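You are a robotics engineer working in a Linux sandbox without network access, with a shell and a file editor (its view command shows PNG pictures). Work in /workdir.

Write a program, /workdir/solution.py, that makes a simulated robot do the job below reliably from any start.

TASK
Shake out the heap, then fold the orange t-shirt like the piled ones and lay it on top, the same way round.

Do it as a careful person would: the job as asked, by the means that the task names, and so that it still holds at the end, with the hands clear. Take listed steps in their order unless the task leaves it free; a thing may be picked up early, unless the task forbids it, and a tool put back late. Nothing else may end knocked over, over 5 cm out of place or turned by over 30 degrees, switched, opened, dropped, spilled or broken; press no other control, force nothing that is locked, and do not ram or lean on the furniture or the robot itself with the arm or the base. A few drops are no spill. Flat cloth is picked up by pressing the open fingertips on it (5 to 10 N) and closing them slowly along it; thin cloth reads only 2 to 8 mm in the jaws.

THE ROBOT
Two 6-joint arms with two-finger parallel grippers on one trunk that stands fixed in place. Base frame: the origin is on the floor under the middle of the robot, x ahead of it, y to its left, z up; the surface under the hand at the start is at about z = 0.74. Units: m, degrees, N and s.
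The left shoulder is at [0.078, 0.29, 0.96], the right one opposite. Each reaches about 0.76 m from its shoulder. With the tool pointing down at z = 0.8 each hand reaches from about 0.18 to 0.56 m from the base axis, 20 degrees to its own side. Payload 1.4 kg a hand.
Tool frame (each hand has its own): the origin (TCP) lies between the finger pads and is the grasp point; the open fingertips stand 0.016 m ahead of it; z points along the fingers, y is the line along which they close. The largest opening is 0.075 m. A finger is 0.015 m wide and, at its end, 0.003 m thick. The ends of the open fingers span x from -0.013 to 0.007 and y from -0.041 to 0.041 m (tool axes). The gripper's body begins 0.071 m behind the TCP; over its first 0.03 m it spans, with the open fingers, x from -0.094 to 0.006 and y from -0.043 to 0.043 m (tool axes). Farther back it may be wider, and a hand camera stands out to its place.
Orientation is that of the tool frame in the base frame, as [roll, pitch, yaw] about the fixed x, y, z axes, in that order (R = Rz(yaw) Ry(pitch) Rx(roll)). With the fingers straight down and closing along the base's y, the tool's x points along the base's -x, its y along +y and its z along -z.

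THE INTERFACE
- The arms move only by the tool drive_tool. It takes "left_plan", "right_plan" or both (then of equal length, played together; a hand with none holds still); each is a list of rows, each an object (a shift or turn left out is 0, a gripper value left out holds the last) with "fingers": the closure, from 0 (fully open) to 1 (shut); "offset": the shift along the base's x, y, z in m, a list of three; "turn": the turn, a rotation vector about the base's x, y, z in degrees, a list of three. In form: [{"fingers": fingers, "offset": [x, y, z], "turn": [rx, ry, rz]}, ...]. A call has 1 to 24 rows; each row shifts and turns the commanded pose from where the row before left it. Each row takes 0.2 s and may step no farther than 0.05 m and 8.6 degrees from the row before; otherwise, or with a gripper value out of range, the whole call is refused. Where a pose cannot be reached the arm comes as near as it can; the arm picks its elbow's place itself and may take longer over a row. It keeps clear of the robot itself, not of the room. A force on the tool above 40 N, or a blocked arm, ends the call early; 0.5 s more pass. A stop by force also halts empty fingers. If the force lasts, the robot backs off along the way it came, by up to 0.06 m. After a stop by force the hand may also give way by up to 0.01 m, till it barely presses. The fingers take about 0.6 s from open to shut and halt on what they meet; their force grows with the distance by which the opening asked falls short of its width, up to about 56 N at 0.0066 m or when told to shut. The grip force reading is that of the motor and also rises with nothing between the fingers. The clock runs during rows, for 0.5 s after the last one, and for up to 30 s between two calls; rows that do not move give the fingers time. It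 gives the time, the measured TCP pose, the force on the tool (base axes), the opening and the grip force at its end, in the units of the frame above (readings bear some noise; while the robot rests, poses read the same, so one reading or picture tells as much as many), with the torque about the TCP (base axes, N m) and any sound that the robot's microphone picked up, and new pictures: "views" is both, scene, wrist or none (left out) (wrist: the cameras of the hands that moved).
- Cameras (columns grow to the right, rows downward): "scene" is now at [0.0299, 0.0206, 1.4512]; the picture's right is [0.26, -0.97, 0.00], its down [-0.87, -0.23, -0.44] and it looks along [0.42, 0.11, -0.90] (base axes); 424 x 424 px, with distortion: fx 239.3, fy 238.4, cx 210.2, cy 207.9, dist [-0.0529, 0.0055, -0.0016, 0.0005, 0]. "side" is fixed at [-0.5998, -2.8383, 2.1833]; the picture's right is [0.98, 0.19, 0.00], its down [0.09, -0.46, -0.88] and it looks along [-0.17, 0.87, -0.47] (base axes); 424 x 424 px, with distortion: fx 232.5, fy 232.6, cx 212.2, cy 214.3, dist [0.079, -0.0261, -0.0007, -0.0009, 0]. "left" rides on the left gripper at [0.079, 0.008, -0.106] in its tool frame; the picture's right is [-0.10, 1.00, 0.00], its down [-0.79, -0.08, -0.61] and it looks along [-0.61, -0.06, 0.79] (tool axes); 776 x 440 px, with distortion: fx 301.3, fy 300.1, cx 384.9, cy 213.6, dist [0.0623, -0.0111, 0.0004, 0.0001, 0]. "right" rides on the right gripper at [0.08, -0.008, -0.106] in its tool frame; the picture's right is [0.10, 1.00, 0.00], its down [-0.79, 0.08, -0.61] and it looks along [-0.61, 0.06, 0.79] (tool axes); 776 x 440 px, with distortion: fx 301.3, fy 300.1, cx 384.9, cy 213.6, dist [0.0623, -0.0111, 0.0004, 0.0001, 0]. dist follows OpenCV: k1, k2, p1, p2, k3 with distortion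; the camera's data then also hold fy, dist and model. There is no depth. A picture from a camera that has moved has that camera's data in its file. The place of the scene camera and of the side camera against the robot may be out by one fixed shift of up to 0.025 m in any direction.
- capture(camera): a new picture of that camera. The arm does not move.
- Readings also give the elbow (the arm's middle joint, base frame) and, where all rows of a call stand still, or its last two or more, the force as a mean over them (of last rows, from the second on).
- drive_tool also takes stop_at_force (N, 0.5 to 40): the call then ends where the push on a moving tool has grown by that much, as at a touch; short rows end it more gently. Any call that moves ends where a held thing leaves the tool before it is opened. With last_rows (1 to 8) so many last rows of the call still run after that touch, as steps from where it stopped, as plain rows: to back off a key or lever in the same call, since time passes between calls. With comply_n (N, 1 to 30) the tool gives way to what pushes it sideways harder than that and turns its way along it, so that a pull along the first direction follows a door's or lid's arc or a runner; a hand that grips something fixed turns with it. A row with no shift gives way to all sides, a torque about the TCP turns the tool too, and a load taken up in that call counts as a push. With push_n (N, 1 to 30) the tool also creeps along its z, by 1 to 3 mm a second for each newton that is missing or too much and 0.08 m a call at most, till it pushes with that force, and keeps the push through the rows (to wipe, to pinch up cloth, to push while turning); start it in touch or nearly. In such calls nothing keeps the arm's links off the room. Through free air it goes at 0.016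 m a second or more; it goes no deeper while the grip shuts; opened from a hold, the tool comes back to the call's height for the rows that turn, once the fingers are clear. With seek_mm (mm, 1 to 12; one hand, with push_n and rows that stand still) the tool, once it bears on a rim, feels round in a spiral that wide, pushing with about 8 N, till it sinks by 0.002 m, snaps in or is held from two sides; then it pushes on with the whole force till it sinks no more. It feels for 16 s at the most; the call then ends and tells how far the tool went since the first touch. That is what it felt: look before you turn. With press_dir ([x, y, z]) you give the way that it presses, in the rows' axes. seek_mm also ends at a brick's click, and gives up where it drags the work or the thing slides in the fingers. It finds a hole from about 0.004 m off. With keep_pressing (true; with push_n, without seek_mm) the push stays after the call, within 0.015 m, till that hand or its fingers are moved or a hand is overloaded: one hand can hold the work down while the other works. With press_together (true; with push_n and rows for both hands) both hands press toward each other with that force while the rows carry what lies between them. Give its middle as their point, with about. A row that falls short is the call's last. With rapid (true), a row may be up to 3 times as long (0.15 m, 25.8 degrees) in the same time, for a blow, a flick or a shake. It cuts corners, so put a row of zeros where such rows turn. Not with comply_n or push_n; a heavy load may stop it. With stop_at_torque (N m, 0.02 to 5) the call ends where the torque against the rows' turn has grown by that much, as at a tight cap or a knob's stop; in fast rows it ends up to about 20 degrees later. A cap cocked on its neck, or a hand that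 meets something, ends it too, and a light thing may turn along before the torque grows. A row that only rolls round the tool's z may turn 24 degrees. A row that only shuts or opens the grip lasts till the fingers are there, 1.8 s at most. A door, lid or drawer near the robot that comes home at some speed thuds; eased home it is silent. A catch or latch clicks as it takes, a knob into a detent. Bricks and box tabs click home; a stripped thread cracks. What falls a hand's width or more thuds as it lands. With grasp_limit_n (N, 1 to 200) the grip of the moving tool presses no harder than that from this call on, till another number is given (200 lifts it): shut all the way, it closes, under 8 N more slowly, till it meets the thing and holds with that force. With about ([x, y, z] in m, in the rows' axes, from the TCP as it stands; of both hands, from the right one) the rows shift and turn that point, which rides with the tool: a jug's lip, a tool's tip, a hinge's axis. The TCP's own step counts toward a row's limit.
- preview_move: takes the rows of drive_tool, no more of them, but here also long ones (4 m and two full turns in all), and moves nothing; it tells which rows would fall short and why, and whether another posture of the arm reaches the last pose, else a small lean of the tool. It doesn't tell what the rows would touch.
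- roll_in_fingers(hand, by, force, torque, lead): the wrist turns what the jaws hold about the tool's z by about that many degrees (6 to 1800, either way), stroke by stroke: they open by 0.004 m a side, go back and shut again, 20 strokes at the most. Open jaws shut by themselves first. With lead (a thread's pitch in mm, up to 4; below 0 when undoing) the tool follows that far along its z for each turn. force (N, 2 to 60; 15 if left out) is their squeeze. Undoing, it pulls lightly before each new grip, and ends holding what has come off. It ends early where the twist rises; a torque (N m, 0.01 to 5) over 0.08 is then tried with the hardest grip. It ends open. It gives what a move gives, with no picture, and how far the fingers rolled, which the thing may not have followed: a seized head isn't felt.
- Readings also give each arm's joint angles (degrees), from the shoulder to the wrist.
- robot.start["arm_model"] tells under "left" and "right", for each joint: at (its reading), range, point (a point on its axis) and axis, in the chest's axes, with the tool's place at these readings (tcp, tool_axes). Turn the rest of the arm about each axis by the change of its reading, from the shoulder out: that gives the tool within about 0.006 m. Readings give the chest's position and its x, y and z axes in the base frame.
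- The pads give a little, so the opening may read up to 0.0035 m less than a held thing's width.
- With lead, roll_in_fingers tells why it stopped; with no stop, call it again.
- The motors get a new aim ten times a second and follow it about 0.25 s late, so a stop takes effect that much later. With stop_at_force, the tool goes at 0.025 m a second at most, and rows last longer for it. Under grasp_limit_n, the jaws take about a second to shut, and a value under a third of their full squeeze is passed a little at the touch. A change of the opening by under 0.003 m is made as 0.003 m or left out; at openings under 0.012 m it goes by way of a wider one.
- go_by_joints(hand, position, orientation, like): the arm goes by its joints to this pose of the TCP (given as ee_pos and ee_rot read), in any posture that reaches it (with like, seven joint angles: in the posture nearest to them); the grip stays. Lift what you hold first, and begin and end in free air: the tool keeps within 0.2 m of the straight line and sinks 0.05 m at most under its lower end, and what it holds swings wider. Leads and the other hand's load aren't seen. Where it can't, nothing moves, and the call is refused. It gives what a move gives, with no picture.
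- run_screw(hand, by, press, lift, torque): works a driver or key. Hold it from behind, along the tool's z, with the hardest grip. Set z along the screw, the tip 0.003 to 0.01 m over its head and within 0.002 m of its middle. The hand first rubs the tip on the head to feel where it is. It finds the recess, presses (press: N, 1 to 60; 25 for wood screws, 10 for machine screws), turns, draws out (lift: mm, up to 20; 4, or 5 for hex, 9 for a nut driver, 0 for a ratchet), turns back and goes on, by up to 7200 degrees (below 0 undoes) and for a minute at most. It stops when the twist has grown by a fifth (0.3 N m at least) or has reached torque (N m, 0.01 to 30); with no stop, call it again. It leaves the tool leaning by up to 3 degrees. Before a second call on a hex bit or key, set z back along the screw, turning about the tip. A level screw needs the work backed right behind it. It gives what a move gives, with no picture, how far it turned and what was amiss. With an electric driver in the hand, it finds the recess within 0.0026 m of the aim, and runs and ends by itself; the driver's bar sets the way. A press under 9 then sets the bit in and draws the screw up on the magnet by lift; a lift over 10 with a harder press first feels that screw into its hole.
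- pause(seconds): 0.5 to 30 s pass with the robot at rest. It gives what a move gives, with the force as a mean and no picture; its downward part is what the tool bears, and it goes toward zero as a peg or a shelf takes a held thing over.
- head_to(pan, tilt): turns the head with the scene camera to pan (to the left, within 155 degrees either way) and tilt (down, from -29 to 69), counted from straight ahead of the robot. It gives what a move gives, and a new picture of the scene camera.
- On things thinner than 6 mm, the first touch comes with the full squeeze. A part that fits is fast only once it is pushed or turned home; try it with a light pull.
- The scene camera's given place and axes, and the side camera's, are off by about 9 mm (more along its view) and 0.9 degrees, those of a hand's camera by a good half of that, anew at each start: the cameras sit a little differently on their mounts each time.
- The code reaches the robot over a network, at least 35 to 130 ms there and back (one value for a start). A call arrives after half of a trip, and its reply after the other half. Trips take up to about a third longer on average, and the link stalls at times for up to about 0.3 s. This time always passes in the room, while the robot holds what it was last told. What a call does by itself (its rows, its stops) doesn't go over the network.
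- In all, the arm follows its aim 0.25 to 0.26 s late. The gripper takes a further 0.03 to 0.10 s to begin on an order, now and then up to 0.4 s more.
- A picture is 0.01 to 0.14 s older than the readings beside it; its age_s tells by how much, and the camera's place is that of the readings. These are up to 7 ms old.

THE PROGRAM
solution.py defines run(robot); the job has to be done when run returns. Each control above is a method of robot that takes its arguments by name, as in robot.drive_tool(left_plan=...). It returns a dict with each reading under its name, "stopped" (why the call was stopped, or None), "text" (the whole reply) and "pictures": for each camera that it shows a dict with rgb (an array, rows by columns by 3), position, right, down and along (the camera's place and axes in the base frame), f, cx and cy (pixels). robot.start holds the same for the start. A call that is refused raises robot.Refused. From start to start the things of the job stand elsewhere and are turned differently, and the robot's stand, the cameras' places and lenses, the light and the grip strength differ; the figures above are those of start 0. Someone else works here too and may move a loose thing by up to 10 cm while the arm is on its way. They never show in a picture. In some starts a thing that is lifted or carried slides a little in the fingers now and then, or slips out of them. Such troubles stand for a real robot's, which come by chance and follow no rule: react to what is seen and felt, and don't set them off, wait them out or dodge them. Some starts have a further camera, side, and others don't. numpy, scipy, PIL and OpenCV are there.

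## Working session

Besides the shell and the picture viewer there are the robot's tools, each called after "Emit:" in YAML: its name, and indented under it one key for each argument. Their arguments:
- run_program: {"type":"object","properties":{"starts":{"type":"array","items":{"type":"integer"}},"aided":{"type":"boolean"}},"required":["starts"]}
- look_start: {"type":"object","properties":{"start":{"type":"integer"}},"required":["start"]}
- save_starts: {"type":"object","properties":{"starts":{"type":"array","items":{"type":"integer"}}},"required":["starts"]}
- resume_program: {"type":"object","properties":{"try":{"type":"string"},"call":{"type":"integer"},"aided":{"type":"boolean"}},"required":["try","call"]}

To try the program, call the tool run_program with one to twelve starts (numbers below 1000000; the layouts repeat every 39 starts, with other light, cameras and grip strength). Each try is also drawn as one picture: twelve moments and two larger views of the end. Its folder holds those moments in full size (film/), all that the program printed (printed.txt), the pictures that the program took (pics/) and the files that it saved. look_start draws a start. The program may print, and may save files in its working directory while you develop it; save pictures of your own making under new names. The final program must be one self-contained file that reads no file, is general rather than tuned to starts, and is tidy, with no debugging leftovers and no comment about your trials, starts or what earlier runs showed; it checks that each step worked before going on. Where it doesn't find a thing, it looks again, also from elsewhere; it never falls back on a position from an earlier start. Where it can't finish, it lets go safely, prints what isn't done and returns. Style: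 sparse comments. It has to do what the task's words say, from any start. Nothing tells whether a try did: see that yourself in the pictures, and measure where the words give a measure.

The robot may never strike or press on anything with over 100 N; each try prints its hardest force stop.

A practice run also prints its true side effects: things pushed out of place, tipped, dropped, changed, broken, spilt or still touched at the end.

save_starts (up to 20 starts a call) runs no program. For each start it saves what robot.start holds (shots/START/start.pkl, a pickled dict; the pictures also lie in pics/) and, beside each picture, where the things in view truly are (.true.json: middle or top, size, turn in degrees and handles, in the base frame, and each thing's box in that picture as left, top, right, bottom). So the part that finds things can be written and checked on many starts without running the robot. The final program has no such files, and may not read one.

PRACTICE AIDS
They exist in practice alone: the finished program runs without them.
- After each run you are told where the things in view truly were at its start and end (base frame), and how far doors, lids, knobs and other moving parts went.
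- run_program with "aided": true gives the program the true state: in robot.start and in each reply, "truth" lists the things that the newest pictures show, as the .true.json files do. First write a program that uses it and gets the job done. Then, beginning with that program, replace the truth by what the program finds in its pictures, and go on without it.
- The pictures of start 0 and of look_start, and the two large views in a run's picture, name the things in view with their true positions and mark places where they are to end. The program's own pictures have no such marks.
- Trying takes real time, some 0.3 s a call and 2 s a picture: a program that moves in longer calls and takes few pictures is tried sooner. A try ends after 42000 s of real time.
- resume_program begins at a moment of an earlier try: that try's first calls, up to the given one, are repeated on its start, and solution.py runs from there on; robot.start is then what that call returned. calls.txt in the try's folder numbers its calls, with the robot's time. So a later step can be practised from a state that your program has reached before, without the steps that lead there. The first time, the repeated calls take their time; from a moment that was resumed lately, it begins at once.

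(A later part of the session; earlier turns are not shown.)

```bash
cd /workdir; cat dev/p4_job.py; cat dev/dbg.py dev/v.py dev/mk.sh
```

```text
# ---------------------------------------------------------------- the job

FLOOR = TABLE + .002
GAZES = ((-8, 62), (-22, 58), (8, 58))
TRAY_HALF_WIDTH = .115
PINCH, INSET = .04, .01
SCOOP = .05
P = dict(taut=.006, tilt=60, tilt_s=54, depth=.032, clasp=.015, nose=10, roll=45, fold=.082, fold_hem=.06, short=.03, shoulder=.022, over=.0, turn=135,
         inset=.025, flip=135, flip_tilt=50, star=.42, end=-.005)


def flanking(frame, z, half, tilt, pitch=0):
    """Hands tilted in from the two sides, one finger over the other."""
    both = turn([0, 0, frame.angle]) @ turn([0, -pitch, 0])
    return {hand: (frame(0, SIDE[hand] * half, z), both @ facing(0, 0, -SIDE[hand] * tilt)) for hand in HANDS}


def rolled(frame, z, half, tilt, roll, pitch=0):
    """Flanking hands, rolled to turn an end over; the right one is upside down, to have room for that."""
    (left, upright), (right, inverted) = flanking(frame, z, half, tilt, pitch).values()
    return {'left': (left, upright @ turn([0, 0, -min(roll, 112)])),
            'right': (right, turn([0, 0, -24]) @ inverted @ turn([0, 0, roll + 180]))}


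def arch(start, end):
    """Poses on a flat arch from one to the other."""
    return [{hand: (tip + (end[hand][0] - tip) * (1 - np.cos(np.pi * share)) / 2
                    + UP * .4 * np.linalg.norm(end[hand][0] - tip) * np.sin(np.pi * share),
                    turn(turn_between(attitude, end[hand][1]) * share) @ attitude)
             for hand, (tip, attitude) in start.items()} for share in np.linspace(0, 1, 7)[1:]]


def reaching(hand, tip, heading):
    """The attitude nearest to that heading in which the hand gets to a place on the table."""
    way = tip[:2] - vec(.06, .3 * SIDE[hand])
    far = np.linalg.norm(way)
    return facing(np.interp(far, (.55, .7), (heading, np.degrees(np.arctan2(way[1], way[0])))),
                  np.interp(far, (.4, .55, .7), (5, 20, 48)))


class Job:
    def __init__(self, robot):
        self.robot, self.arms = robot, Arms(robot)
        self.gaze, self.camera_shift, self.camera_turn = None, np.zeros(3), np.eye(3)
        self.scene = self.shirt = self.pile = self.cameras = None
        self.bias = dict.fromkeys(HANDS, np.zeros(3))

    def view(self, reading):
        view = View(reading['pictures']['scene'])
        view.position, view.axes = view.position + self.camera_shift, view.axes @ self.camera_turn
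        return view

    def see(self, scene):
        self.scene, self.shirt, self.pile = scene, Shirt(scene), find_pile(scene)
        return self.pile is not None and self.shirt.area > .005

    def look(self):
        self.arms.park()
        for gaze in GAZES:
            reading = (self.robot.capture(camera='scene') if gaze == self.gaze
                       else self.robot.head_to(pan=gaze[0], tilt=gaze[1]))
            self.gaze = gaze
            if self.see(self.view(reading)):
                return
        raise Failed('the shirt and the pile are not both in sight')

    def calibrate(self):
        """Sets the head's camera right by what the hands' cameras see from close by."""
        arms, scene, shirt = self.arms, self.scene, self.shirt.spread()
        arms.travel(arrange({'left': (shirt(-.02, 0, .79), facing(shirt.angle, -10)),
                             'right': (self.pile(0, 0, .83), facing(self.pile.angle, -10))}),
                    rest=1, views='wrist')
        self.cameras = {hand: HandCamera(*arms.sight(hand)) for hand in HANDS}
        views = [(self.cameras[hand].view(*arms.sight(hand)), arms.pose(hand)[0], vec(.004, .004, .004, 3, 3, 3))
                 for hand in HANDS]
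        shift = offset_between(scene.cover(ORANGE, TABLE + .005), views[0][0].cover(ORANGE, TABLE + .005))
        rough = scene.moved(np.r_[shift, 0, 0, 0], scene.position)
        self.see(rough)
        cameras, _ = adjust([(rough, rough.position, vec(.02, .02, .02, .7, .7, .7))] + views,
                            [(ORANGE, FLAT_EDGES, self.shirt.spread()), (TEAL, PILE_EDGES, self.pile)],
                            (.025, .02, .012, .008, .006))
        self.camera_shift = cameras[0].position - scene.position
        self.camera_turn = scene.axes.T @ cameras[0].axes
        self.see(cameras[0])
        arms.go(arrange(shifted(arms.aim, UP * .07)))

    def aims(self, wish):
        return arrange(shifted(wish, self.bias), pile=self.pile)

    def carry(self, *wishes, **options):
        self.arms.carry(*map(self.aims, wishes), **options)

    def standing(self, hand):
        """Where the pressing fingertips truly are, going by the cloth's edges in the hand's picture."""
        picture, tip, attitude, opening = self.arms.sight(hand)
        view = self.cameras[hand].view(picture, tip, attitude, opening)
        true, agreement = self.shirt.align(view, jaws({hand: (tip, attitude)}, -opening)[hand][0])
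        rotation = true.axes @ view.axes.T
        seen = true.position + rotation @ (tip - view.position)
        if agreement < .8 or np.linalg.norm(seen - tip) > .032:
            return vec(*(tip - self.bias[hand])[:2], tip[2]), attitude, agreement
        return seen, rotation @ attitude, agreement

    def set_down(self, poses, opening, force, level):
        """Presses the open fingertips on the table at these places, and returns the poses that it took."""
        arms, places = self.arms, {hand: tip for hand, (tip, _) in poses.items()}
        arms.travel(arrange(shifted(parted(poses, .025), UP * .11), pile=self.pile))
        ways, self.bias = [shifted(poses, UP * .03)], dict.fromkeys(HANDS, np.zeros(3))
        for tries_left in (2, 1, 0):
            arms.go(*ways, openings=[opening])
            if not arms.press(poses, force, views='wrist'):
                raise Failed('the hands could not get down to the shirt')
            better, right = {}, True
            for hand, (aim, attitude) in poses.items():
                tip, true, agreement = self.standing(hand)
                self.bias[hand] = arms.pose(hand)[0] - tip
                miss = (places[hand] - tip)[:2]
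                slope = np.cross(UP, true[:, 1]) * np.degrees(true[2, 1]) * level
                right &= np.linalg.norm(miss) < .005 and np.linalg.norm(slope) < 2
                better[hand] = vec(*aim[:2] + miss, arms.pose(hand)[0][2] - .001), turn(slope) @ attitude
            if right or not tries_left:
                return poses
            poses, ways = better, [shifted(arms.aim, UP * .025), shifted(better, UP * .018)]

    def take(self, wish):
        """Pinches up the shirt with both hands, and returns their poses."""
        poses = arrange(wish, shifted(wish, UP * .04), level=True, pile=self.pile)
        self.set_down(poses, PINCH, 6, True)
        if not self.arms.pinch(PINCH):
            raise Failed('the fingers got no hold of the shirt')
        return poses

    def clasp(self, wish):
        """Takes the two side edges, which lie 0.035 m outside the wished poses."""
        outer = parted(wish, .047)
        fitted = arrange(jaws(shifted(parted(wish, .012), UP * .005), .02), jaws(outer, SCOOP),
                         jaws(shifted(outer, UP * .03), SCOOP), pile=self.pile)
        poses = self.set_down(jaws({hand: (outer[hand][0], fitted[hand][1]) for hand in HANDS}, SCOOP), SCOOP, 3, False)
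        if not self.arms.scoop(poses, SCOOP, P['depth']):
            raise Failed('the fingers got no hold of the folded shirt')

    def berth(self, room):
        """Where the shirt's star can lie with that much room between it and the pile's tray."""
        rim = max(self.pile(x - self.pile.x, TRAY_HALF_WIDTH)[1] for x in (.36, .46))
        return Frame(P['star'], max(rim + room, room - .13), 5)

    def shake(self, wish):
        high = self.aims(wish)
        low = shifted(high, -UP * .045)
        self.arms.play([high, low] * 3 + [low] * 2, rapid=True)

    def draw_out(self, shirt):
        """Draws the shirt by its shoulders to where the hands have room at its hem."""
        def holding(frame, z):
            return {hand: (frame(.07, SIDE[hand] * .11, z), facing(frame.angle - 60 * SIDE[hand], 15)) for hand in HANDS}

        goal = Frame(.505, (shirt.y + self.berth(.225).y) / 2, shirt.angle / 3)
        self.take(holding(shirt, FLOOR))
        self.carry(holding(shirt, FLOOR + .014), holding(goal, FLOOR + .014), speed=.08)
        self.arms.let_go()

    def shake_out(self, shirt):
        """Lifts the shirt by its sides near the hem, shakes it and lays it face down, the collar toward the robot."""
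        half, inset, roll = HALF_WIDTH - INSET, P['inset'], P['flip']
        grip, place, length = shirt.moved(HEM + inset), self.berth(.225).moved(-COLLAR), COLLAR - HEM - inset
        held = self.take(rolled(grip, FLOOR, half, 0, 0))

        def holding(frame, height, pitch, share=1):
            return rolled(frame, FLOOR + height, half + P['taut'], P['flip_tilt'], roll * share, pitch)

        self.carry(shifted(held, UP * .06 + shirt.axes[0] * .01), holding(grip.moved(.06), .15, 20, .3),
                   holding(grip.moved(.1), .26, 40, .7), holding(place.moved(.06), length + .05, 50), speed=.2)
        self.shake(holding(place.moved(.06), length + .08, 50))
        self.carry(holding(place.moved(-.03), length + .025, 45), speed=.12)
        self.carry(*[holding(place.moved(along), height, pitch) for along, height, pitch in (
            (-.02, length - .015, 45), (.05, length - .08, 40), (length - .16, .15, 30), (length - .07, .07, 20),
            (length + P['end'], .018, 20))], speed=.15)
        self.arms.unclasp()

    def fold_side(self, back, side, shift):
        """Draws the shirt outward by shift at a hem corner and a sleeve, and lays that side over the back."""
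        hem = self.shirt.reach(back, side * .11, 1) - .025
        spots = {'left': vec(hem, self.shirt.edge(back, hem, side) - side * INSET),
                 'right': self.shirt.shoulder(back, side, .195, INSET)}
        headings = {'left': back.angle, 'right': back.angle + (55 if side > 0 else -45)}
        held = self.take({hand: (back(*spot, FLOOR), reaching(hand, back(*spot), headings[hand]))
                          for hand, spot in spots.items()})
        goal = back.moved(0, side * shift)
        crease = goal.moved(-.08, side * P['fold'], side * np.degrees((P['fold_hem'] - P['fold']) / .28))

        def holding(out, up, roll):
            poses = {}
            for hand, spot in spots.items():
                along, radius = crease.local(goal(*spot))[:2] * vec(1, side)
                radius -= P['short'] * (out < 1) * (.5 + .5 * (out < 0))
                poses[hand] = (crease(along, side * out * radius, FLOOR + .02 + up * radius),
                               turn(crease.axes[0] * side * roll * P['roll']) @ held[hand][1])
            return poses

        self.carry(shifted(held, UP * .012), holding(1, 0, 0), holding(.6, .35, .2), holding(0, .65, .6),
                   holding(-.5, .4, .9), holding(-1, 0, 1), speed=.1)
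        self.arms.let_go()
        return goal

    def fold_over(self, strip, length):
        """Carries the shoulders over on to the hem."""
        along = np.mean([self.shirt.reach(strip, across, -1) for across in (-.065, .065)]) + P['shoulder']
        right, left = (self.shirt.edge(strip, along + .005, side) for side in (-1, 1))
        grip, half = strip.moved(along, (left + right) / 2), (left - right) / 2
        self.clasp(rolled(grip, FLOOR, half - .035, P['tilt_s'], 0))
        half += .016 - P['depth']
        start = self.aims(rolled(grip, FLOOR + .02, half, P['tilt_s'], 0))
        laid = self.aims(rolled(strip.moved(-along + P['over']), FLOOR + .025, half, 50, P['turn']))
        self.arms.carry(start, *map(arrange, arch(start, laid)), speed=.12)
        self.arms.unclasp()
        return strip.moved(length / 2)

    def stack(self, packet, half):
        """Takes the folded shirt by its two side edges and sets it on the pile."""
        arms, along, nose = self.arms, P['clasp'], P['nose']
        grip, place = packet.moved(along), self.pile.moved(along)
        self.clasp(flanking(grip, FLOOR, half - .035, P['tilt']))
        half += .016 - P['depth']
        self.carry(flanking(grip, .8, half, P['tilt'], nose), flanking(grip, .92, half, 50, nose), speed=.1)
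        self.carry(*[flanking(grip.toward(place, share), .92, half, 50, nose) for share in (.25, .5, .75, 1)], speed=.15)
        self.carry(flanking(place.moved(.012), .85, half, 50, nose), flanking(place.moved(.008), .825, half, 50, nose * .7),
                   flanking(place, PILE_TOP + .008, half, 50), speed=.05)
        arms.unclasp()

    def do(self):
        self.look()
        self.calibrate()
        shirt = self.shirt.spread()
        if min(shirt(HEM + P['inset'], across)[0] for across in (-.125, .125)) < .29:
            self.draw_out(shirt)
            self.look()
        self.shake_out(self.shirt.spread())
        self.look()
        back = self.shirt.face_down()
        back = self.fold_side(back, -1, max(back.y - self.berth(.185).y, 0))
        self.look()
        back = self.fold_side(self.shirt.refit(back, -1), 1, 0)
        self.look()
        strip, length, half = self.shirt.box(back.angle, TABLE + .015)
        place = self.fold_over(strip, length)
        self.look()
        packet, length, half = self.shirt.box(place.angle, TABLE + .025)
        self.stack(packet, half)
        self.arms.park()


def run(robot):
    Job(robot).do()


# ================================================================ development only
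import os, time, traceback, pickle
START = int(os.getcwd().split('start')[-1].split('_')[0]) if 'start' in os.getcwd() else 0
LOG = open('log.txt', 'w')
def log(*a): print(*a, file=LOG, flush=True)
def truth_frames(T):
    o = [t for t in T if 'orange' in t['name']]; p = [t for t in T if 'teal' in t['name']]
    return (o[0] if o else None), (Frame(*p[0]['centre'][:2], p[0]['yaw'] + 90) if p else None)
def fs(f): return 'None' if f is None else '(%.3f %.3f %.1f)' % (f.x, f.y, f.angle)
class Spy:
    def __init__(s, robot): s.robot = robot; s.start = robot.start; s.Refused = robot.Refused; s.t0 = time.time(); s.job = None; s.n = 0; s.T = robot.start.get('truth')
    def __getattr__(s, name):
        def call(**k):
            fr = [f.name for f in traceback.extract_stack()[:-1] if f.name not in ('<module>', 'run', 'run0', 'play', 'go', '<listcomp>', 'see')]
            fr = fr[fr.index('do') + 1:] if 'do' in fr else fr[-3:]
            tag = '>'.join(fr)
            if name == 'drive_tool' and 'views' not in k:
                for key, v in SPY_VIEWS.items():
                    if tag.startswith(key[0]) and key[1] in tag: k['views'] = v
            r = getattr(s.robot, name)(**k); s.n += 1
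            line = '%03d %-28s t=%.0f/%.0f' % (s.n, tag, r.get('time', 0), time.time() - s.t0)
            if name == 'drive_tool':
                for h in HANDS:
                    if h + '_plan' in k:
                        R = Rotation.from_euler('xyz', r[h + '_ee_rot'], degrees=True).as_matrix(); p = np.array(r[h + '_ee_pos']) + TIP * R[:, 2]
                        line += ' | %s %s e%s F%s g%.4f' % (h[0], p.round(3), ((p - s.job.arms.aim[h][0]) * 1e3).round().astype(int), np.round(r.get(h + '_mean force', r[h + '_force'])).astype(int), r[h + '_finger_gap'])
            log(line)
            if r.get('stopped') or 'short by' in r.get('text', ''):
                t = [l for l in r['text'].split('\n') if 'short by' in l or 'stopped in' in l]; log('   !!', t); print('!!', s.n, tag, str(t)[:160])
            if r.get('truth') and r.get('pictures'):
                s.T = r['truth']; o, p = truth_frames(s.T)
                if o: log('      T', 'c',  o['centre'], 'top', o['top_z'], 'open', o['lies_open'], 'neck', o['neck'], 'own', o['own_corners'], 'pile', fs(p), 'corners', o['corners'])
            return r
        return call
SPY_VIEWS = {('fold_side', 'carry'): 'both', ('fold_over', 'carry'): 'wrist', ('fold_over', 'scoop'): 'wrist', ('stack', 'carry'): 'wrist'}
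see0 = Job.see
def see(self, scene):
    ok = see0(self, scene); pickle.dump(scene, open('see%03d.pkl' % self.robot.n, 'wb'), protocol=4) if 0 else np.savez_compressed('see%03d.npz' % self.robot.n, rgb=(scene.rgb - 3).round().clip(0, 255).astype(np.uint8), position=scene.position, axes=scene.axes, focal=scene.focal, centre=scene.centre, lens=scene.lens); sh = self.shirt; sp = sh.spread(); hv = None
    msg = 'see: pile %s area %.4f' % (fs(self.pile), sh.area)
    if sp: msg += ' spread %s ov %.3f hem %s' % (fs(sp), overlap(sh.mask, drawn(SHIRT, sp)), [round(float(sh.reach(sp, a, -1)), 3) for a in (.1, 0, -.1)])
    if sh.area < .07: bx = sh.box(15, TABLE + .02); msg += ' box %s %.3f x %.3f' % (fs(bx[0]), 2 * bx[1], 2 * bx[2])
    if hv: msg += ' halved %s fold %.3f slope %.2f hemtips %s' % (fs(hv[0]), hv[1], hv[2], [round(float(sh.reach(hv[0], a, 1)), 3) for a in (.125, -.125)])
    if self.robot.T:
        o, p = truth_frames(self.robot.T); f = sp or (hv and hv[0])
        if p and self.pile: msg += ' | pile err %s %.1f' % ((p.local(self.pile(0, 0))[:2] * 1e3).round(), self.pile.angle - p.angle)
        if o and f: msg += ' neck %s open %.2f top %.3f hem %s' % ((f.local(np.array(o['neck']))[:2] * 1e3).round(), o['lies_open'], o['top_z'], (f.local(np.array(o['own_corners'][:2]))[:, :2] * 1e3).round().tolist())
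    log('   ', msg)
    return ok
Job.see = see
init0 = Job.__init__
def init(self, robot): init0(self, robot); robot.job = self
Job.__init__ = init
run0 = run
def closeup(spy):
    job = spy.job; p = job.pile
    if spy.T: p = truth_frames(spy.T)[1] or p
    job.arms.travel(arrange({'right': (p(-.03, 0, .92), facing(p.angle, -5))}), views='wrist', openings=[.075])
    job.arms.travel(arrange({'right': (p(-.03, -.1, .89), facing(80, 20))}), views='wrist')
    job.arms.park(views='scene')
    pickle.dump((job.camera_shift, job.camera_turn), open('cam.pkl', 'wb'))
    o, p = truth_frames(spy.T or [])
    if o and p: print('END c', (p.local(np.array(o['centre']))[:2] * 1e3).round(), 'top', o['top_z'], 'neck', (p.local(np.array(o['neck']))[:2] * 1e3).round())
def run(robot):
    spy = Spy(robot)
    if 'VARIANTS' in globals(): P.update(VARIANTS[START // 39 % len(VARIANTS)])
    try: run0(spy)
    except Failed as e: print('FAILED', e); return
    closeup(spy)
stand0 = Job.standing
def standing(self, hand):
    t0 = time.process_time(); out = stand0(self, hand); tip, att = self.arms.pose(hand)
    log('       stand', hand, 'off', ((out[0] - tip) * 1e3).round(), 'rot(tool)', (att.T @ turn_between(att, out[1])).round(1), 'slope %.1f' % np.degrees(out[1][2, 1]), 'agree %.2f' % out[2], 'at', out[0][:2].round(3), 'cpu %.1f' % (time.process_time() - t0))
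    return out
Job.standing = standing
align0 = Shirt.align
NA = [0]
def align(self, view, tip):
    out = align0(self, view, tip); im = np.ascontiguousarray(np.nan_to_num(view.rgb, nan=60).clip(0, 255).astype(np.uint8)[:, :, ::-1])
    for x, y in out[0].project(self.rim()[0]).clip(-9, 999): cv2.circle(im, (int(x), int(y)), 1, (255, 0, 0), -1)
    NA[0] += 1; cv2.imwrite('al%02d.jpg' % NA[0], im[:350]); return out
Shirt.align = align
down0 = Job.set_down
def set_down(self, wish, *a):
    log('       wish', {h: wish[h][0][:2].round(3).tolist() for h in wish}); return down0(self, wish, *a)
Job.set_down = set_down
cal0 = Job.calibrate
def calibrate(self):
    cal0(self); pickle.dump((self.camera_shift, self.camera_turn, {h: c.shift for h, c in self.cameras.items()}, self.gaze), open('state.pkl', 'wb'))
Job.calibrate = calibrate
def restore(self, run):
    self.camera_shift, self.camera_turn, shifts, self.gaze = pickle.load(open('/workdir/runs/%s_start%d/state.pkl' % (run, START), 'rb'))
    self.cameras = {h: HandCamera.__new__(HandCamera) for h in HANDS}
    for h in HANDS: self.cameras[h].shift = shifts[h]
VARIANTS = [dict()]
#!/bin/bash
cd /workdir; cat dev/p1_base.py dev/p2_arm.py dev/p3_see.py dev/p4_job.py > solution.py
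[ "$1" = final ] || cat dev/dbg.py $@ >> solution.py
python3 -m py_compile solution.py && wc -l solution.py
```

```bash
cd /workdir; ls runs | tail -30; cat dev/ga.py; ls runs/040_start5; python3 dev/ga.py runs/040_start{1,2,5,6,7,10}; cat dev/dry.py
```

```text
037_start79
037_start81
037_start88
038_start1
038_start10
038_start3
038_start40
038_start42
038_start49
038_start79
038_start81
038_start88
039_start1
039_start10
039_start3
039_start40
039_start42
039_start49
039_start79
039_start81
039_start88
040_start1
040_start10
040_start2
040_start3
040_start4
040_start5
040_start6
040_start7
040_start9
# ga.py dirs : one row a run: after flip, folds, packet, end (pile frame)
import sys,glob,re,pickle,os
sys.path.insert(0,'/workdir/dev'); from sv import *
import vis
rows=[]
for d in sys.argv[1:]:
    L=[l for l in open(d+'/log.txt') if re.match(r'\d\d\d ',l)]
    fs=sorted(glob.glob(d+'/see*.npz')); ns=[int(f[-7:-4]) for f in fs]+[999]
    def pts(l): return [np.array(m.split(),float) for m in re.findall(r'\| [lr] \[([^\]]*)\]',l)]
    ims=[]
    def after(key,k=-1):
        c=[int(l[:3]) for i,l in enumerate(L) if key in l and (i+1==len(L) or key not in L[i+1])]
        if not c or k>=len(c): return None
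        i=[i for i,n in enumerate(ns[:-1]) if n>c[k]]
        return i[0] if i else None
    for i,yr in ((after('shake_out'),(-.12,.36)),(after('fold_side',0),(-.08,.32)),(after('fold_side',1),(-.06,.22)),(after('fold_over'),(-.07,.23))):
        s=.002; xr=(.25,.71)
        if i is None: ims.append(ims[0][:,:int(round((yr[1]-yr[0])/s))]*0 if ims else np.zeros((230,240,3),np.uint8)); continue
        im=rect(load(fs[i]),Frame(0,0,0),.746,xr,yr,s)[:230,:int(round((yr[1]-yr[0])/s))].copy()
        nxt=[l for l in L if ns[i]<int(l[:3])<ns[i+1]]; prv=[l for l in L if (ns[i-1] if i else 0)<int(l[:3])<ns[i]]
        g=[l for l in nxt if re.search(r'>(pinch|scoop) ',l)]; r=[l for l in prv if '>carry' in l]
        for ls,c in ((g,(0,255,255)),(r,(255,0,255))):
            for p in (pts(ls[-1]) if ls else []): cv2.drawMarker(im,(int((yr[1]-p[1])/s),int((xr[1]-p[0])/s)),c,0,7,1)
        ims.append(im)
    im=np.zeros((230,230,3),np.uint8); cu=im.copy()
    if os.path.exists(d+'/cam.pkl'):
        sh,tw=pickle.load(open(d+'/cam.pkl','rb')); v=View(vis.load(sorted(glob.glob(d+'/pics/*_scene.png'))[-1])); v.position=v.position+sh; v.axes=v.axes@tw
        fr=Frame(*map(float,re.findall(r'pile \(([^)]*)\)',''.join(l for l in open(d+'/log.txt') if ' T c' in l))[-1].split()))
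        s=.28/230; im=rect(v,fr,.82,(-.14,.14),(-.14,.14),s)[:230,:230].copy()
        for e,c in ((0,(0,255,255)),(.025,(255,0,255))):
            cv2.rectangle(im,(int((.14-.0815-e)/s),int((.14-.089-e)/s)),(int((.14+.0815+e)/s),int((.14+.089+e)/s)),c,1)
        cu=cv2.resize(cv2.imread(sorted(glob.glob(d+'/pics/*_right.png'))[-2])[0:290,243:533][::-1,::-1,::-1],(230,230),interpolation=cv2.INTER_AREA)
    r=np.ascontiguousarray(np.hstack(ims+[im,cu])); cv2.putText(r,d.split('start')[-1],(2,12),0,.45,(255,255,0),1); rows.append(r)
cv2.imwrite('/workdir/m.png',np.vstack(rows)[:,:,::-1])
al01.jpg
al02.jpg
al03.jpg
al04.jpg
al05.jpg
al06.jpg
al07.jpg
al08.jpg
al09.jpg
al10.jpg
al11.jpg
al12.jpg
al13.jpg
al14.jpg
al15.jpg
al16.jpg
al17.jpg
al18.jpg
al19.jpg
al20.jpg
al21.jpg
al22.jpg
al23.jpg
al24.jpg
al25.jpg
al26.jpg
al27.jpg
al28.jpg
al29.jpg
al30.jpg
calls.txt
cam.pkl
film
film.png
log.txt
pics
printed.txt
see002.npz
see003.npz
see015.npz
see033.npz
see046.npz
see059.npz
see077.npz
solution.py
state.pkl
import sys,os,pickle,json,numpy as np,traceback
from scipy.spatial.transform import Rotation as Rot
exec(''.join(open(f'/workdir/dev/{n}.py').read() for n in('p1_base','p2_arm','p3_see','p4_job')))
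def tf(T):
    o=[t for t in T if 'orange' in t['name']][0]; c=np.array(o['own_corners']); hem=c[:2].mean(0); d=o['neck']-hem; a=np.degrees(np.arctan2(d[1],d[0]))
    p=[t for t in T if 'teal' in t['name']][0]
    return Frame(*hem[:2],a).moved(.219),Frame(*p['centre'][:2],p['yaw']+90)
Job.standing=lambda s,h:(vec(*s.wish[h][0][:2],s.arms.pose(h)[0][2]),s.wish[h][1],1)
d0=Job.set_down
def sd(s,w,*a): r=d0x(s,w,*a); s.bias=dict.fromkeys(HANDS,np.zeros(3)); return r
def d0x(s,w,*a): s.wish={h:(p[0]*vec(1,1,0)+UP*(.743+abs(p[1][2,1])*a[0]/2),p[1]) for h,p in w.items()}; return d0(s,w,*a)
Job.set_down=sd
class Fake:
    class Refused(Exception): pass
    def __init__(s,n):
        s.start=pickle.load(open(f'/workdir/shots/{n%39}/start.pkl','rb'))
        s.truth=json.load(open(f'/workdir/shots/{n%39}/pics/000_scene.true.json'))['things']
        s.r=dict(s.start,stopped=None,text=''); s.stats={}; s.pile=None
        s.p={h:np.array(s.r[h+'_ee_pos']) for h in HANDS}
        s.R={h:Rot.from_euler('xyz',s.r[h+'_ee_rot'],degrees=True) for h in s.p}
    def drive_tool(s,left_plan=None,right_plan=None,rapid=False,**k):
        s.r=dict(s.r); st=traceback.extract_stack(); fr=[f for f in st if f.filename=='<string>']
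        tag='%s:%d>%s'%(fr[0].name,fr[0].lineno,fr[1].name if len(fr)>2 else '')
        for i in range(len(left_plan or right_plan)):
            A={}
            for h,pl in(('left',left_plan),('right',right_plan)):
                if pl:
                    row=pl[i]; m=3 if rapid else 1
                    if np.linalg.norm(row['offset'])>.05*m or np.linalg.norm(row['turn'])>8.6*m: print('REFUSED',tag,row)
                    s.p[h]=s.p[h]+row['offset']; s.R[h]=Rot.from_rotvec(row['turn'],degrees=True)*s.R[h]
                    if 'fingers' in row: s.r[h+'_finger_gap']=round(max(.004,.075*(1-row['fingers'])),4)
                R=s.R[h].as_matrix(); tip=s.p[h]+TIP*R[:,2]; A[h]=a=Posture(h,tip,R)
                tr=a.clearance
                s.note(tag,'slack'+h[0],a.slack,-2); s.note(tag,'trunk'+h[0],tr*1e3,4)
                if 'travel' in [f.name for f in fr]: s.note(tag,'z'+h[0],(tip[2]-(.82 if np.linalg.norm(s.pile.local(tip)[:2])<.16 else .75))*1e3,8)
                p=s.p[h].copy(); p[2]=max(p[2],.743-.016*R[2,2])
                s.r[h+'_ee_pos']=p.tolist(); s.r[h+'_ee_rot']=s.R[h].as_euler('xyz',degrees=True).tolist(); s.r[h+'_force']=[0,0,7]
            s.note(tag,'gap',gaps(A['left'].balls[None],A['right'].balls[None])[0,0]*1e3,25)
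        s.r['time']+=.5+.2*len(left_plan or right_plan)
        return s.r
    def note(s,tag,k,v,lim):
        if v<lim: d=s.stats.setdefault(tag,{}); d[k]=min(d.get(k,1e9),round(float(v)))
if __name__=='__main__':
  for n in (map(int,sys.argv[1:]) if sys.argv[1:] else range(20)):
    exec(open("/workdir/dev/v.py").readline()); P.update(VARIANTS[n//39%len(VARIANTS)]); r=Fake(n); j=Job(r); S,j.pile=tf(r.truth); r.pile=j.pile; a=j.arms
    a.park()
    a.travel(arrange({'left': (S(-.02, 0, .79), facing(S.angle, -10)),'right': (j.pile(0, 0, .83), facing(j.pile.angle, -10))})); a.go(arrange(shifted(a.aim,UP*.07)))
    def shape(c,f): sh=Shirt.__new__(Shirt); sh.mask=drawn(c,f); j.shirt=sh
    shape(SHIRT,S)
    if min(S(HEM+P['inset'],c)[0] for c in (-.125,.125))<.29: j.draw_out(S); a.park(); S=Frame(.505,(S.y+j.berth(.225).y)/2,S.angle/3)
    j.shake_out(S); a.park(); S=j.berth(.225); shape(SHIRT*(-1,1),S); j.bias=dict.fromkeys(HANDS,np.zeros(3))
    G=j.fold_side(S,-1,max(S.y-j.berth(.185).y,0)); a.park(); shape(SHIRT*(-1,1),G); S=j.fold_side(G,1,0); a.park(); shape(np.c_[-SHIRT[:,0],SHIRT[:,1].clip(-.08,.08)],S)
    S=j.fold_over(S.moved(.039),.18); a.park(); j.stack(S,.083); a.park()
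    print(n,'t %.0f'%(r.r['time']),r.stats)
```

View /workdir/m.png

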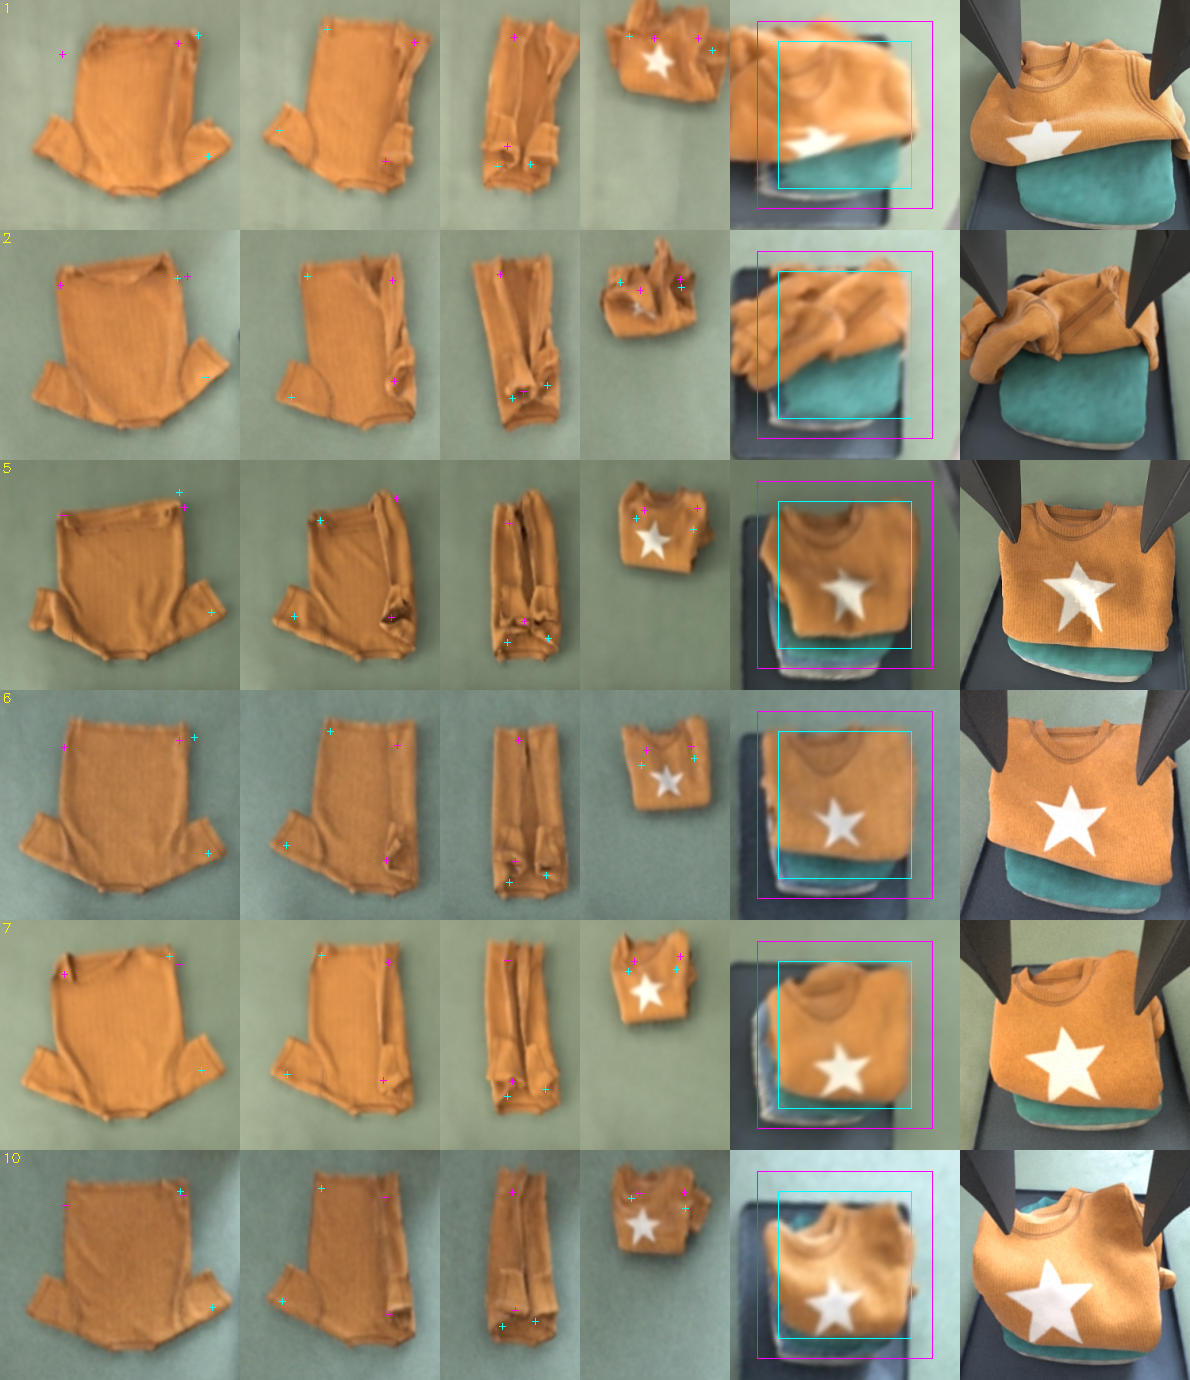

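```bash
cd /workdir; cat dev/wp.py dev/sv.py dev/gq.py; grep -v '^  ' runs/040_start10/log.txt | cut -c1-150 | sed -n 30,100p; ls runs/040_start10/pics | grep png | tr '\n' ' '
```

```text
# wp.py cam cols crop 'idx,...' dirs : pictures of a camera by index
import sys,glob,cv2,numpy as np
cam,cols,idx=sys.argv[1],int(sys.argv[2]),eval(sys.argv[3]+','); ims=[]
for d in sys.argv[4:]:
    fs=sorted(glob.glob(d+f'/pics/*_{cam}.png'))
    for i in idx:
        f=fs[min(i,len(fs)-1)]; a=cv2.imread(f); a=(a[60:330,180:590] if cam!='scene' else a[90:290,90:340]).copy()
        if cam=='scene': a=cv2.resize(a,None,fx=1.4,fy=1.4)
        else: a=cv2.resize(a,None,fx=.85,fy=.85,interpolation=cv2.INTER_AREA)
        cv2.putText(a,d.split('start')[-1]+':'+f.split('/')[-1][:3],(2,14),0,.5,(0,255,255),1); ims.append(a)
while len(ims)%cols: ims.append(ims[0]*0)
cv2.imwrite('/workdir/m.png',np.vstack([np.hstack(ims[i:i+cols]) for i in range(0,len(ims),cols)]))
# sv.py mode idx cols dirs : calibrated top views; mode t (table) or p (pile)
import sys,glob,re
exec(''.join(open(f'/workdir/dev/{n}.py').read() for n in('p1_base','p2_arm','p3_see')))
def load(f):
    d=np.load(f); v=View.__new__(View)
    for k in d: setattr(v,k,d[k])
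    v.rgb=v.rgb.astype(np.float32)+3; return v
def rect(v,fr,z,a,b,s):
    A,B=np.meshgrid(np.arange(a[1],a[0],-s),np.arange(b[1],b[0],-s),indexing='ij')
    px=v.project(fr.world(np.stack([A,B,A*0+z],-1))).astype(np.float32)
    return np.ascontiguousarray(cv2.remap(v.rgb,px,None,cv2.INTER_CUBIC).clip(0,255).astype(np.uint8))
def sheet(ims,cols):
    while len(ims)%cols: ims.append(ims[0]*0)
    cv2.imwrite('/workdir/m.png',np.vstack([np.hstack(ims[i:i+cols]) for i in range(0,len(ims),cols)])[:,:,::-1])
if __name__=='__main__':
    mode=sys.argv[1]; idx=eval(sys.argv[2]+','); ims=[]
    for d in sys.argv[4:]:
        fs=sorted(glob.glob(d+'/see*.npz'))
        for i in idx:
            f=fs[min(i,len(fs)-1)]; v=load(f)
            im=rect(v,Frame(0,0,0),.746,(.2,.7),(-.16,.38),.0015)
            cv2.putText(im,d.split('start')[-1]+':'+f[-7:-4],(2,12),0,.45,(255,255,0),1); ims.append(im)
    sheet(ims,int(sys.argv[3]))
# gq.py cols dirs : top views from the flip on, with grip (cyan) and release (magenta) points
import sys,glob,re
sys.path.insert(0,'/workdir/dev'); from sv import *
ims=[]; n=int(sys.argv[1])
for d in sys.argv[3:]:
    L=[l for l in open(d+'/log.txt') if re.match(r'\d\d\d ',l)]
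    fs=sorted(glob.glob(d+'/see*.npz')); ns=[int(f[-7:-4]) for f in fs]+[999]
    flip=max([int(l[:3]) for l in L if 'shake_out' in l] or [0]); first=min(i for i,k in enumerate(ns) if k>flip)
    def pts(l): return [np.array(m.split(),float) for m in re.findall(r'\| [lr] \[([^\]]*)\]',l)]
    for i in range(first,min(first+n,len(fs))):
        s=.002; im=rect(load(fs[i]),Frame(0,0,0),.746,(.23,.71),(-.12,.36),s)
        nxt=[l for l in L if ns[i]<int(l[:3])<ns[i+1]]; prv=[l for l in L if ns[i-1]<int(l[:3])<ns[i]]
        g=[l for l in nxt if re.search(r'>(pinch|scoop) ',l)]; r=[l for l in prv if '>carry' in l]
        for ls,c in ((g,(0,255,255)),(r,(255,0,255))):
            for p in (pts(ls[-1]) if ls else []): cv2.drawMarker(im,(int((.36-p[1])/s),int((.71-p[0])/s)),c,0,7,1)
        cv2.putText(im,d.split('start')[-1]+':'+fs[i][-7:-4],(2,12),0,.45,(255,255,0),1); ims.append(im)
sheet(ims,int(sys.argv[2]))
030 shake_out>carry>carry        t=68/414 | l [0.599 0.229 0.771] e[  2 -10  12] F[-8 -4  3] g0.0020 | r [ 0.618 -0.006  0.77 ] e[-5 12  9] F[-10  -2 
031 shake_out>unclasp            t=70/422 | l [0.608 0.239 0.764] e[ 2 -4  5] F[-6 -2  2] g0.0296 | r [ 0.617 -0.011  0.763] e[ 0  0 -1] F[ 3  1 -1] g
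032 shake_out>unclasp            t=71/427 | l [0.606 0.28  0.773] e[ 2 -3  3] F[-10  -4   2] g0.0296 | r [ 0.619 -0.05   0.77 ] e[ 1  1 -7] F[ 5  2 -2
033 shake_out>unclasp            t=73/429 | l [0.602 0.289 0.858] e[ -1  -4 -11] F[-3 -1 -2] g0.0296 | r [ 0.615 -0.061  0.864] e[ -4  -1 -14] F[ 2  1
034 look>park>travel             t=77/431 | l [0.255 0.519 0.96 ] e[ 5 -1  0] F[4 3 1] g0.0296 | r [ 0.205 -0.582  0.976] e[ 5 -2 -4] F[0 0 0] g0.0300
035 look                         t=0/432
036 fold_side>take>set_down>set_down>travel t=82/435 | l [0.653 0.003 0.858] e[5 2 6] F[ 5 -3  1] g0.0296 | r [ 0.366 -0.075  0.853] e[ 1 -3  1] F[-3 
037 fold_side>take>set_down>set_down t=83/436 | l [ 0.628 -0.003  0.775] e[3 3 3] F[-8  5  1] g0.0396 | r [ 0.387 -0.066  0.775] e[-2  0  3] F[-6 -2  
038 fold_side>take>set_down>set_down>press t=85/454 | l [ 0.623 -0.001  0.739] e[ 26 -10  45] F[-7  4  8] g0.0396 | r [ 0.392 -0.068  0.744] e[ 6  7 1
039 fold_side>take>pinch         t=88/480 | l [ 0.626 -0.001  0.74 ] e[29 -9 45] F[-6  3  7] g0.0056 | r [ 0.394 -0.064  0.744] e[ 8 11 19] F[-1  0  7
040 fold_side>carry>carry        t=92/523 | l [0.614 0.03  0.763] e[-1 -2  1] F[-5  0  2] g0.0050 | r [0.38  0.021 0.768] e[3 0 3] F[-7 -7  1] g0.0022
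041 fold_side>let_go             t=93/531 | l [0.616 0.03  0.764] e[ 1 -2  2] F[-6  1  2] g0.0300 | r [0.38  0.021 0.768] e[2 0 3] F[-2 -2  0] g0.0300
042 fold_side>let_go             t=95/543 | l [0.621 0.059 0.83 ] e[ -5  -3 -17] F[-1 -1 -3] g0.0300 | r [0.355 0.025 0.867] e[ 2 -2 -3] F[4 4 0] g0.0
043 look>park>travel             t=99/545 | l [0.256 0.523 0.957] e[ 6  3 -3] F[2 3 2] g0.0300 | r [ 0.2   -0.585  0.978] e[ 0 -5 -2] F[ 3 -4  3] g0.0
044 look                         t=0/546
045 fold_side>take>set_down>set_down>travel t=105/550 | l [0.655 0.158 0.853] e[-3  4  1] F[-6  2  0] g0.0300 | r [0.377 0.237 0.857] e[ 0 -2  5] F[1 
046 fold_side>take>set_down>set_down t=106/551 | l [0.634 0.162 0.775] e[0 0 3] F[-11   4   1] g0.0400 | r [0.399 0.232 0.776] e[-2  0  4] F[-4 -8  1]
047 fold_side>take>set_down>set_down>press t=108/568 | l [0.631 0.162 0.738] e[24 -6 34] F[-6  2  7] g0.0400 | r [0.403 0.236 0.752] e[19 29 55] F[-2 
048 fold_side>take>pinch         t=111/603 | l [0.633 0.158 0.739] e[ 26 -10  34] F[-2  0  7] g0.0028 | r [0.408 0.236 0.752] e[24 29 55] F[-1 -3  8] 
049 fold_side>carry>carry        t=116/653 | l [0.625 0.076 0.766] e[2 1 4] F[-8  4  1] g0.0028 | r [0.389 0.069 0.776] e[ 5 -1  5] F[-2  0  0] g0.001
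050 fold_side>let_go             t=117/666 | l [0.626 0.075 0.767] e[3 0 5] F[ 1 -1  1] g0.0296 | r [0.385 0.069 0.774] e[ 2 -1  3] F[-3 -2  1] g0.029
051 fold_side>let_go             t=119/679 | l [0.618 0.07  0.843] e[ -5  -2 -13] F[-4  2 -2] g0.0296 | r [0.351 0.039 0.858] e[ 3  1 -2] F[ 3  2 -1] 
052 look>park>travel             t=123/682 | l [0.254 0.521 0.959] e[ 4  1 -1] F[2 0 1] g0.0296 | r [ 0.201 -0.58   0.979] e[ 1  0 -1] F[-2  4 -2] g0.
053 look                         t=0/683
054 fold_over>clasp>set_down>set_down>travel t=130/686 | l [0.365 0.161 0.875] e[3 2 1] F[1 3 2] g0.0296 | r [ 0.392 -0.058  0.865] e[ 2 -3 -3] F[ 4  
055 fold_over>clasp>set_down>set_down>travel t=130/687 | l [0.359 0.147 0.874] e[2 2 1] F[-3 -1  1] g0.0296 | r [ 0.371 -0.031  0.866] e[ 1 -2 -4] F[ 
056 fold_over>clasp>set_down>set_down t=132/688 | l [0.363 0.121 0.797] e[5 2 5] F[1 1 2] g0.0496 | r [ 0.369 -0.008  0.791] e[ 1 -4  1] F[-2 -2 -1] g
057 fold_over>clasp>set_down>set_down>press t=134/690 | l [0.361 0.123 0.761] e[ 5 -1  9] F[-2  2  7] g0.0496 | r [ 0.363 -0.011  0.763] e[ 5  2 20] F
058 fold_over>clasp>set_down>set_down>press t=135/693 | l [0.361 0.123 0.761] e[ 5 -1  9] F[-2  2  6] g0.0496 | r [ 0.363 -0.011  0.764] e[ 5  2 17] F
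059 fold_over>clasp>set_down>set_down>press t=136/695 | l [0.361 0.123 0.761] e[ 5 -1  9] F[-2  2  6] g0.0496 | r [ 0.363 -0.011  0.764] e[ 5  2 16] F
060 fold_over>clasp>set_down>set_down>press t=138/696 | l [0.361 0.123 0.761] e[ 5 -1  9] F[-2  2  6] g0.0496 | r [ 0.363 -0.011  0.764] e[ 5  2 16] F
061 fold_over>clasp>set_down>set_down t=139/697 | l [0.356 0.117 0.773] e[ 0  2 -6] F[ 0  0 -1] g0.0496 | r [0.375 0.001 0.781] e[ 2 -3  1] F[ 0 -2  2
062 fold_over>clasp>set_down>set_down>press t=140/702 | l [0.357 0.118 0.761] e[ 3 -2 11] F[-2  3  8] g0.0496 | r [ 0.369 -0.001  0.764] e[ 6  5 18] F
063 fold_over>clasp>set_down>set_down>press t=142/704 | l [0.357 0.118 0.761] e[ 3 -2 11] F[-2  3  7] g0.0496 | r [ 0.369 -0.001  0.764] e[ 6  5 17] F
064 fold_over>clasp>set_down>set_down>press t=143/706 | l [0.357 0.118 0.761] e[ 3 -2 11] F[-2  2  7] g0.0496 | r [ 0.369 -0.001  0.764] e[ 6  5 17] F
065 fold_over>clasp>set_down>set_down>press t=144/708 | l [0.357 0.118 0.761] e[ 3 -2 11] F[-2  3  7] g0.0496 | r [ 0.369 -0.001  0.764] e[ 6  5 17] F
066 fold_over>clasp>scoop        t=145/711 | l [0.358 0.116 0.762] e[2 0 0] F[-4  2  5] g0.0496 | r [ 0.371 -0.002  0.766] e[-2 -5  2] F[-2 -1  4] g0.
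067 fold_over>clasp>scoop        t=147/720 | l [0.36  0.103 0.763] e[ 2 20  3] F[1 1 0] g0.0496 | r [ 0.371 -0.001  0.765] e[  0 -37   4] F[0 0 2] g0.
068 fold_over>clasp>scoop        t=148/724 | l [0.357 0.106 0.763] e[-2 -1 -4] F[ 2 -1 -3] g0.0496 | r [ 0.37  -0.003  0.765] e[-1  2 -4] F[ 1  1 -3] 
069 fold_over>clasp>scoop        t=150/740 | l [0.358 0.086 0.764] e[0 2 0] F[1 0 1] g0.0496 | r [0.37  0.036 0.767] e[-1  0  3] F[-2 -1  2] g0.0498
070 fold_over>clasp>scoop        t=152/765 | l [0.358 0.095 0.75 ] e[0 0 3] F[-2  0  2] g0.0032 | r [0.367 0.03  0.758] e[2 7 9] F[0 0 3] g0.0056
071 fold_over>carry              t=158/833 | l [0.623 0.111 0.773] e[-1  0  6] F[-9  0  3] g0.0032 | r [0.625 0.021 0.773] e[-1  7  6] F[-3  0  1] g0.
072 fold_over>unclasp            t=159/848 | l [0.633 0.113 0.774] e[-1 -1  6] F[-7  1  1] g0.0296 | r [0.622 0.023 0.772] e[1 2 0] F[1 0 0] g0.0296
073 fold_over>unclasp            t=161/863 | l [0.637 0.151 0.771] e[-2 -2 -7] F[ 3  0 -1] g0.0296 | r [ 0.612 -0.017  0.777] e[-4  2 -9] F[10  3 -3] 
074 fold_over>unclasp            t=162/868 | l [0.639 0.161 0.867] e[ -1  -1 -10] F[ 1  1 -1] g0.0296 | r [ 0.612 -0.028  0.874] e[ -3   1 -13] F[-5 -
075 look>park>travel             t=167/871 | l [0.254 0.523 0.961] e[4 3 1] F[ 2  1 -1] g0.0296 | r [ 0.202 -0.58   0.979] e[ 2  0 -1] F[ 3 -4  2] g0.
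076 look                         t=0/871
077 stack>clasp>set_down>set_down>travel t=172/875 | l [0.615 0.182 0.879] e[0 3 5] F[-10  -2   1] g0.0296 | r [ 0.58  -0.036  0.876] e[ 0 -2  2] F[-1
078 stack>clasp>set_down>set_down t=173/876 | l [0.612 0.157 0.799] e[1 2 6] F[-12  -2   2] g0.0504 | r [ 0.583 -0.01   0.795] e[-1 -1  1] F[-6 -2  2]
079 stack>clasp>set_down>set_down>press t=175/879 | l [0.607 0.158 0.762] e[ 1  1 18] F[-7  0  4] g0.0504 | r [ 0.581 -0.012  0.764] e[ 3  2 21] F[-9 
080 stack>clasp>set_down>set_down t=176/881 | l [0.61  0.156 0.769] e[ -5   6 -10] F[0 0 0] g0.0504 | r [ 0.582 -0.01   0.768] e[ -5  -3 -13] F[-7 -1 
081 stack>clasp>set_down>set_down>press t=178/891 | l [0.614 0.156 0.762] e[ 4  3 20] F[-11   0   6] g0.0504 | r [ 0.586 -0.009  0.764] e[ 4  3 22] F[
082 stack>clasp>scoop            t=179/894 | l [0.617 0.155 0.763] e[2 4 1] F[-2 -1  0] g0.0504 | r [ 0.587 -0.008  0.766] e[ 0 -1  2] F[-5  0  2] g0.
083 stack>clasp>scoop            t=181/909 | l [0.616 0.131 0.763] e[ 7 13  3] F[ 5  2 -1] g0.0504 | r [0.592 0.025 0.768] e[-1  0  6] F[-7 -3  1] g0.
084 stack>clasp>scoop            t=183/930 | l [0.613 0.127 0.752] e[ 3 -2  7] F[-6 -1  1] g0.0044 | r [0.592 0.019 0.755] e[1 4 9] F[0 0 2] g0.0076
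085 stack>carry>carry            t=186/971 | l [0.603 0.131 0.91 ] e[ -4  -8 -10] F[ 0 -2 -2] g0.0044 | r [0.58  0.012 0.909] e[ -7   6 -11] F[-3  1 -
086 stack>carry>carry            t=190/1033 | l [ 0.374 -0.185  0.922] e[ 2 -3  2] F[-1  1  0] g0.0044 | r [ 0.371 -0.306  0.924] e[-4 11  4] F[-2  4 
087 stack>carry>carry            t=193/1095 | l [ 0.376 -0.19   0.826] e[ 5 -8 14] F[-3  2  2] g0.0044 | r [ 0.373 -0.31   0.82 ] e[-2  7  8] F[-3  3 
088 stack>unclasp                t=195/1115 | l [ 0.373 -0.191  0.827] e[ 1 -3  7] F[-1  0  1] g0.0298 | r [ 0.373 -0.31   0.818] e[-2  1 -2] F[ 4 -2 
089 stack>unclasp                t=196/1134 | l [ 0.373 -0.15   0.827] e[ 2 -2 -5] F[ 4 -5 -2] g0.0298 | r [ 0.374 -0.347  0.833] e[-2  4  1] F[-3  4 
090 stack>unclasp                t=198/1149 | l [ 0.37  -0.138  0.924] e[-1  0 -8] F[ 0 -1 -2] g0.0298 | r [ 0.375 -0.359  0.929] e[-1  2 -3] F[ 4 -4 
091 park>travel                  t=202/1153 | l [0.255 0.522 0.957] e[ 5  2 -3] F[2 2 2] g0.0298 | r [ 0.2   -0.577  0.973] e[ 0  3 -7] F[ 0  0 -1] g0
092 _run_code>closeup>travel     t=205/1155 | r [ 0.338 -0.251  0.918] e[ 1  0 -2] F[6 1 1] g0.0748
093 _run_code>closeup>travel     t=208/1158 | r [ 0.337 -0.351  0.887] e[-1  0 -3] F[ 4 -1  1] g0.0748
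094 closeup>park>travel          t=212/1160 | l [0.254 0.523 0.957] e[ 4  3 -3] F[2 1 1] g0.0298 | r [ 0.2   -0.578  0.978] e[ 0  2 -2] F[-2  5 -3] g0
000_left.png 000_right.png 000_scene.png 000_side.png 002_scene.png 003_left.png 003_right.png 008_left.png 008_right.png 010_left.png 010_right.png 013_left.png 013_right.png 021_scene.png 026_left.png 026_right.png 029_left.png 029_right.png 031_left.png 031_right.png 045_scene.png 049_left.png 049_right.png 051_left.png 051_right.png 051_scene.png 056_scene.png 060_left.png 060_right.png 063_left.png 063_right.png 063_scene.png 068_scene.png 073_left.png 073_right.png 074_left.png 074_right.png 075_left.png 075_right.png 076_left.png 076_right.png 079_left.png 079_right.png 080_left.png 080_right.png 081_left.png 081_right.png 082_left.png 082_right.png 083_left.png 083_right.png 085_left.png 085_right.png 086_left.png 086_right.png 087_left.png 087_right.png 088_left.png 088_right.png 089_left.png 089_right.png 096_scene.png 099_left.png 099_right.png 102_left.png 102_right.png 106_left.png 106_right.png 108_left.png 108_right.png 109_left.png 109_right.png 115_right.png 116_right.png 118_scene.png 
```

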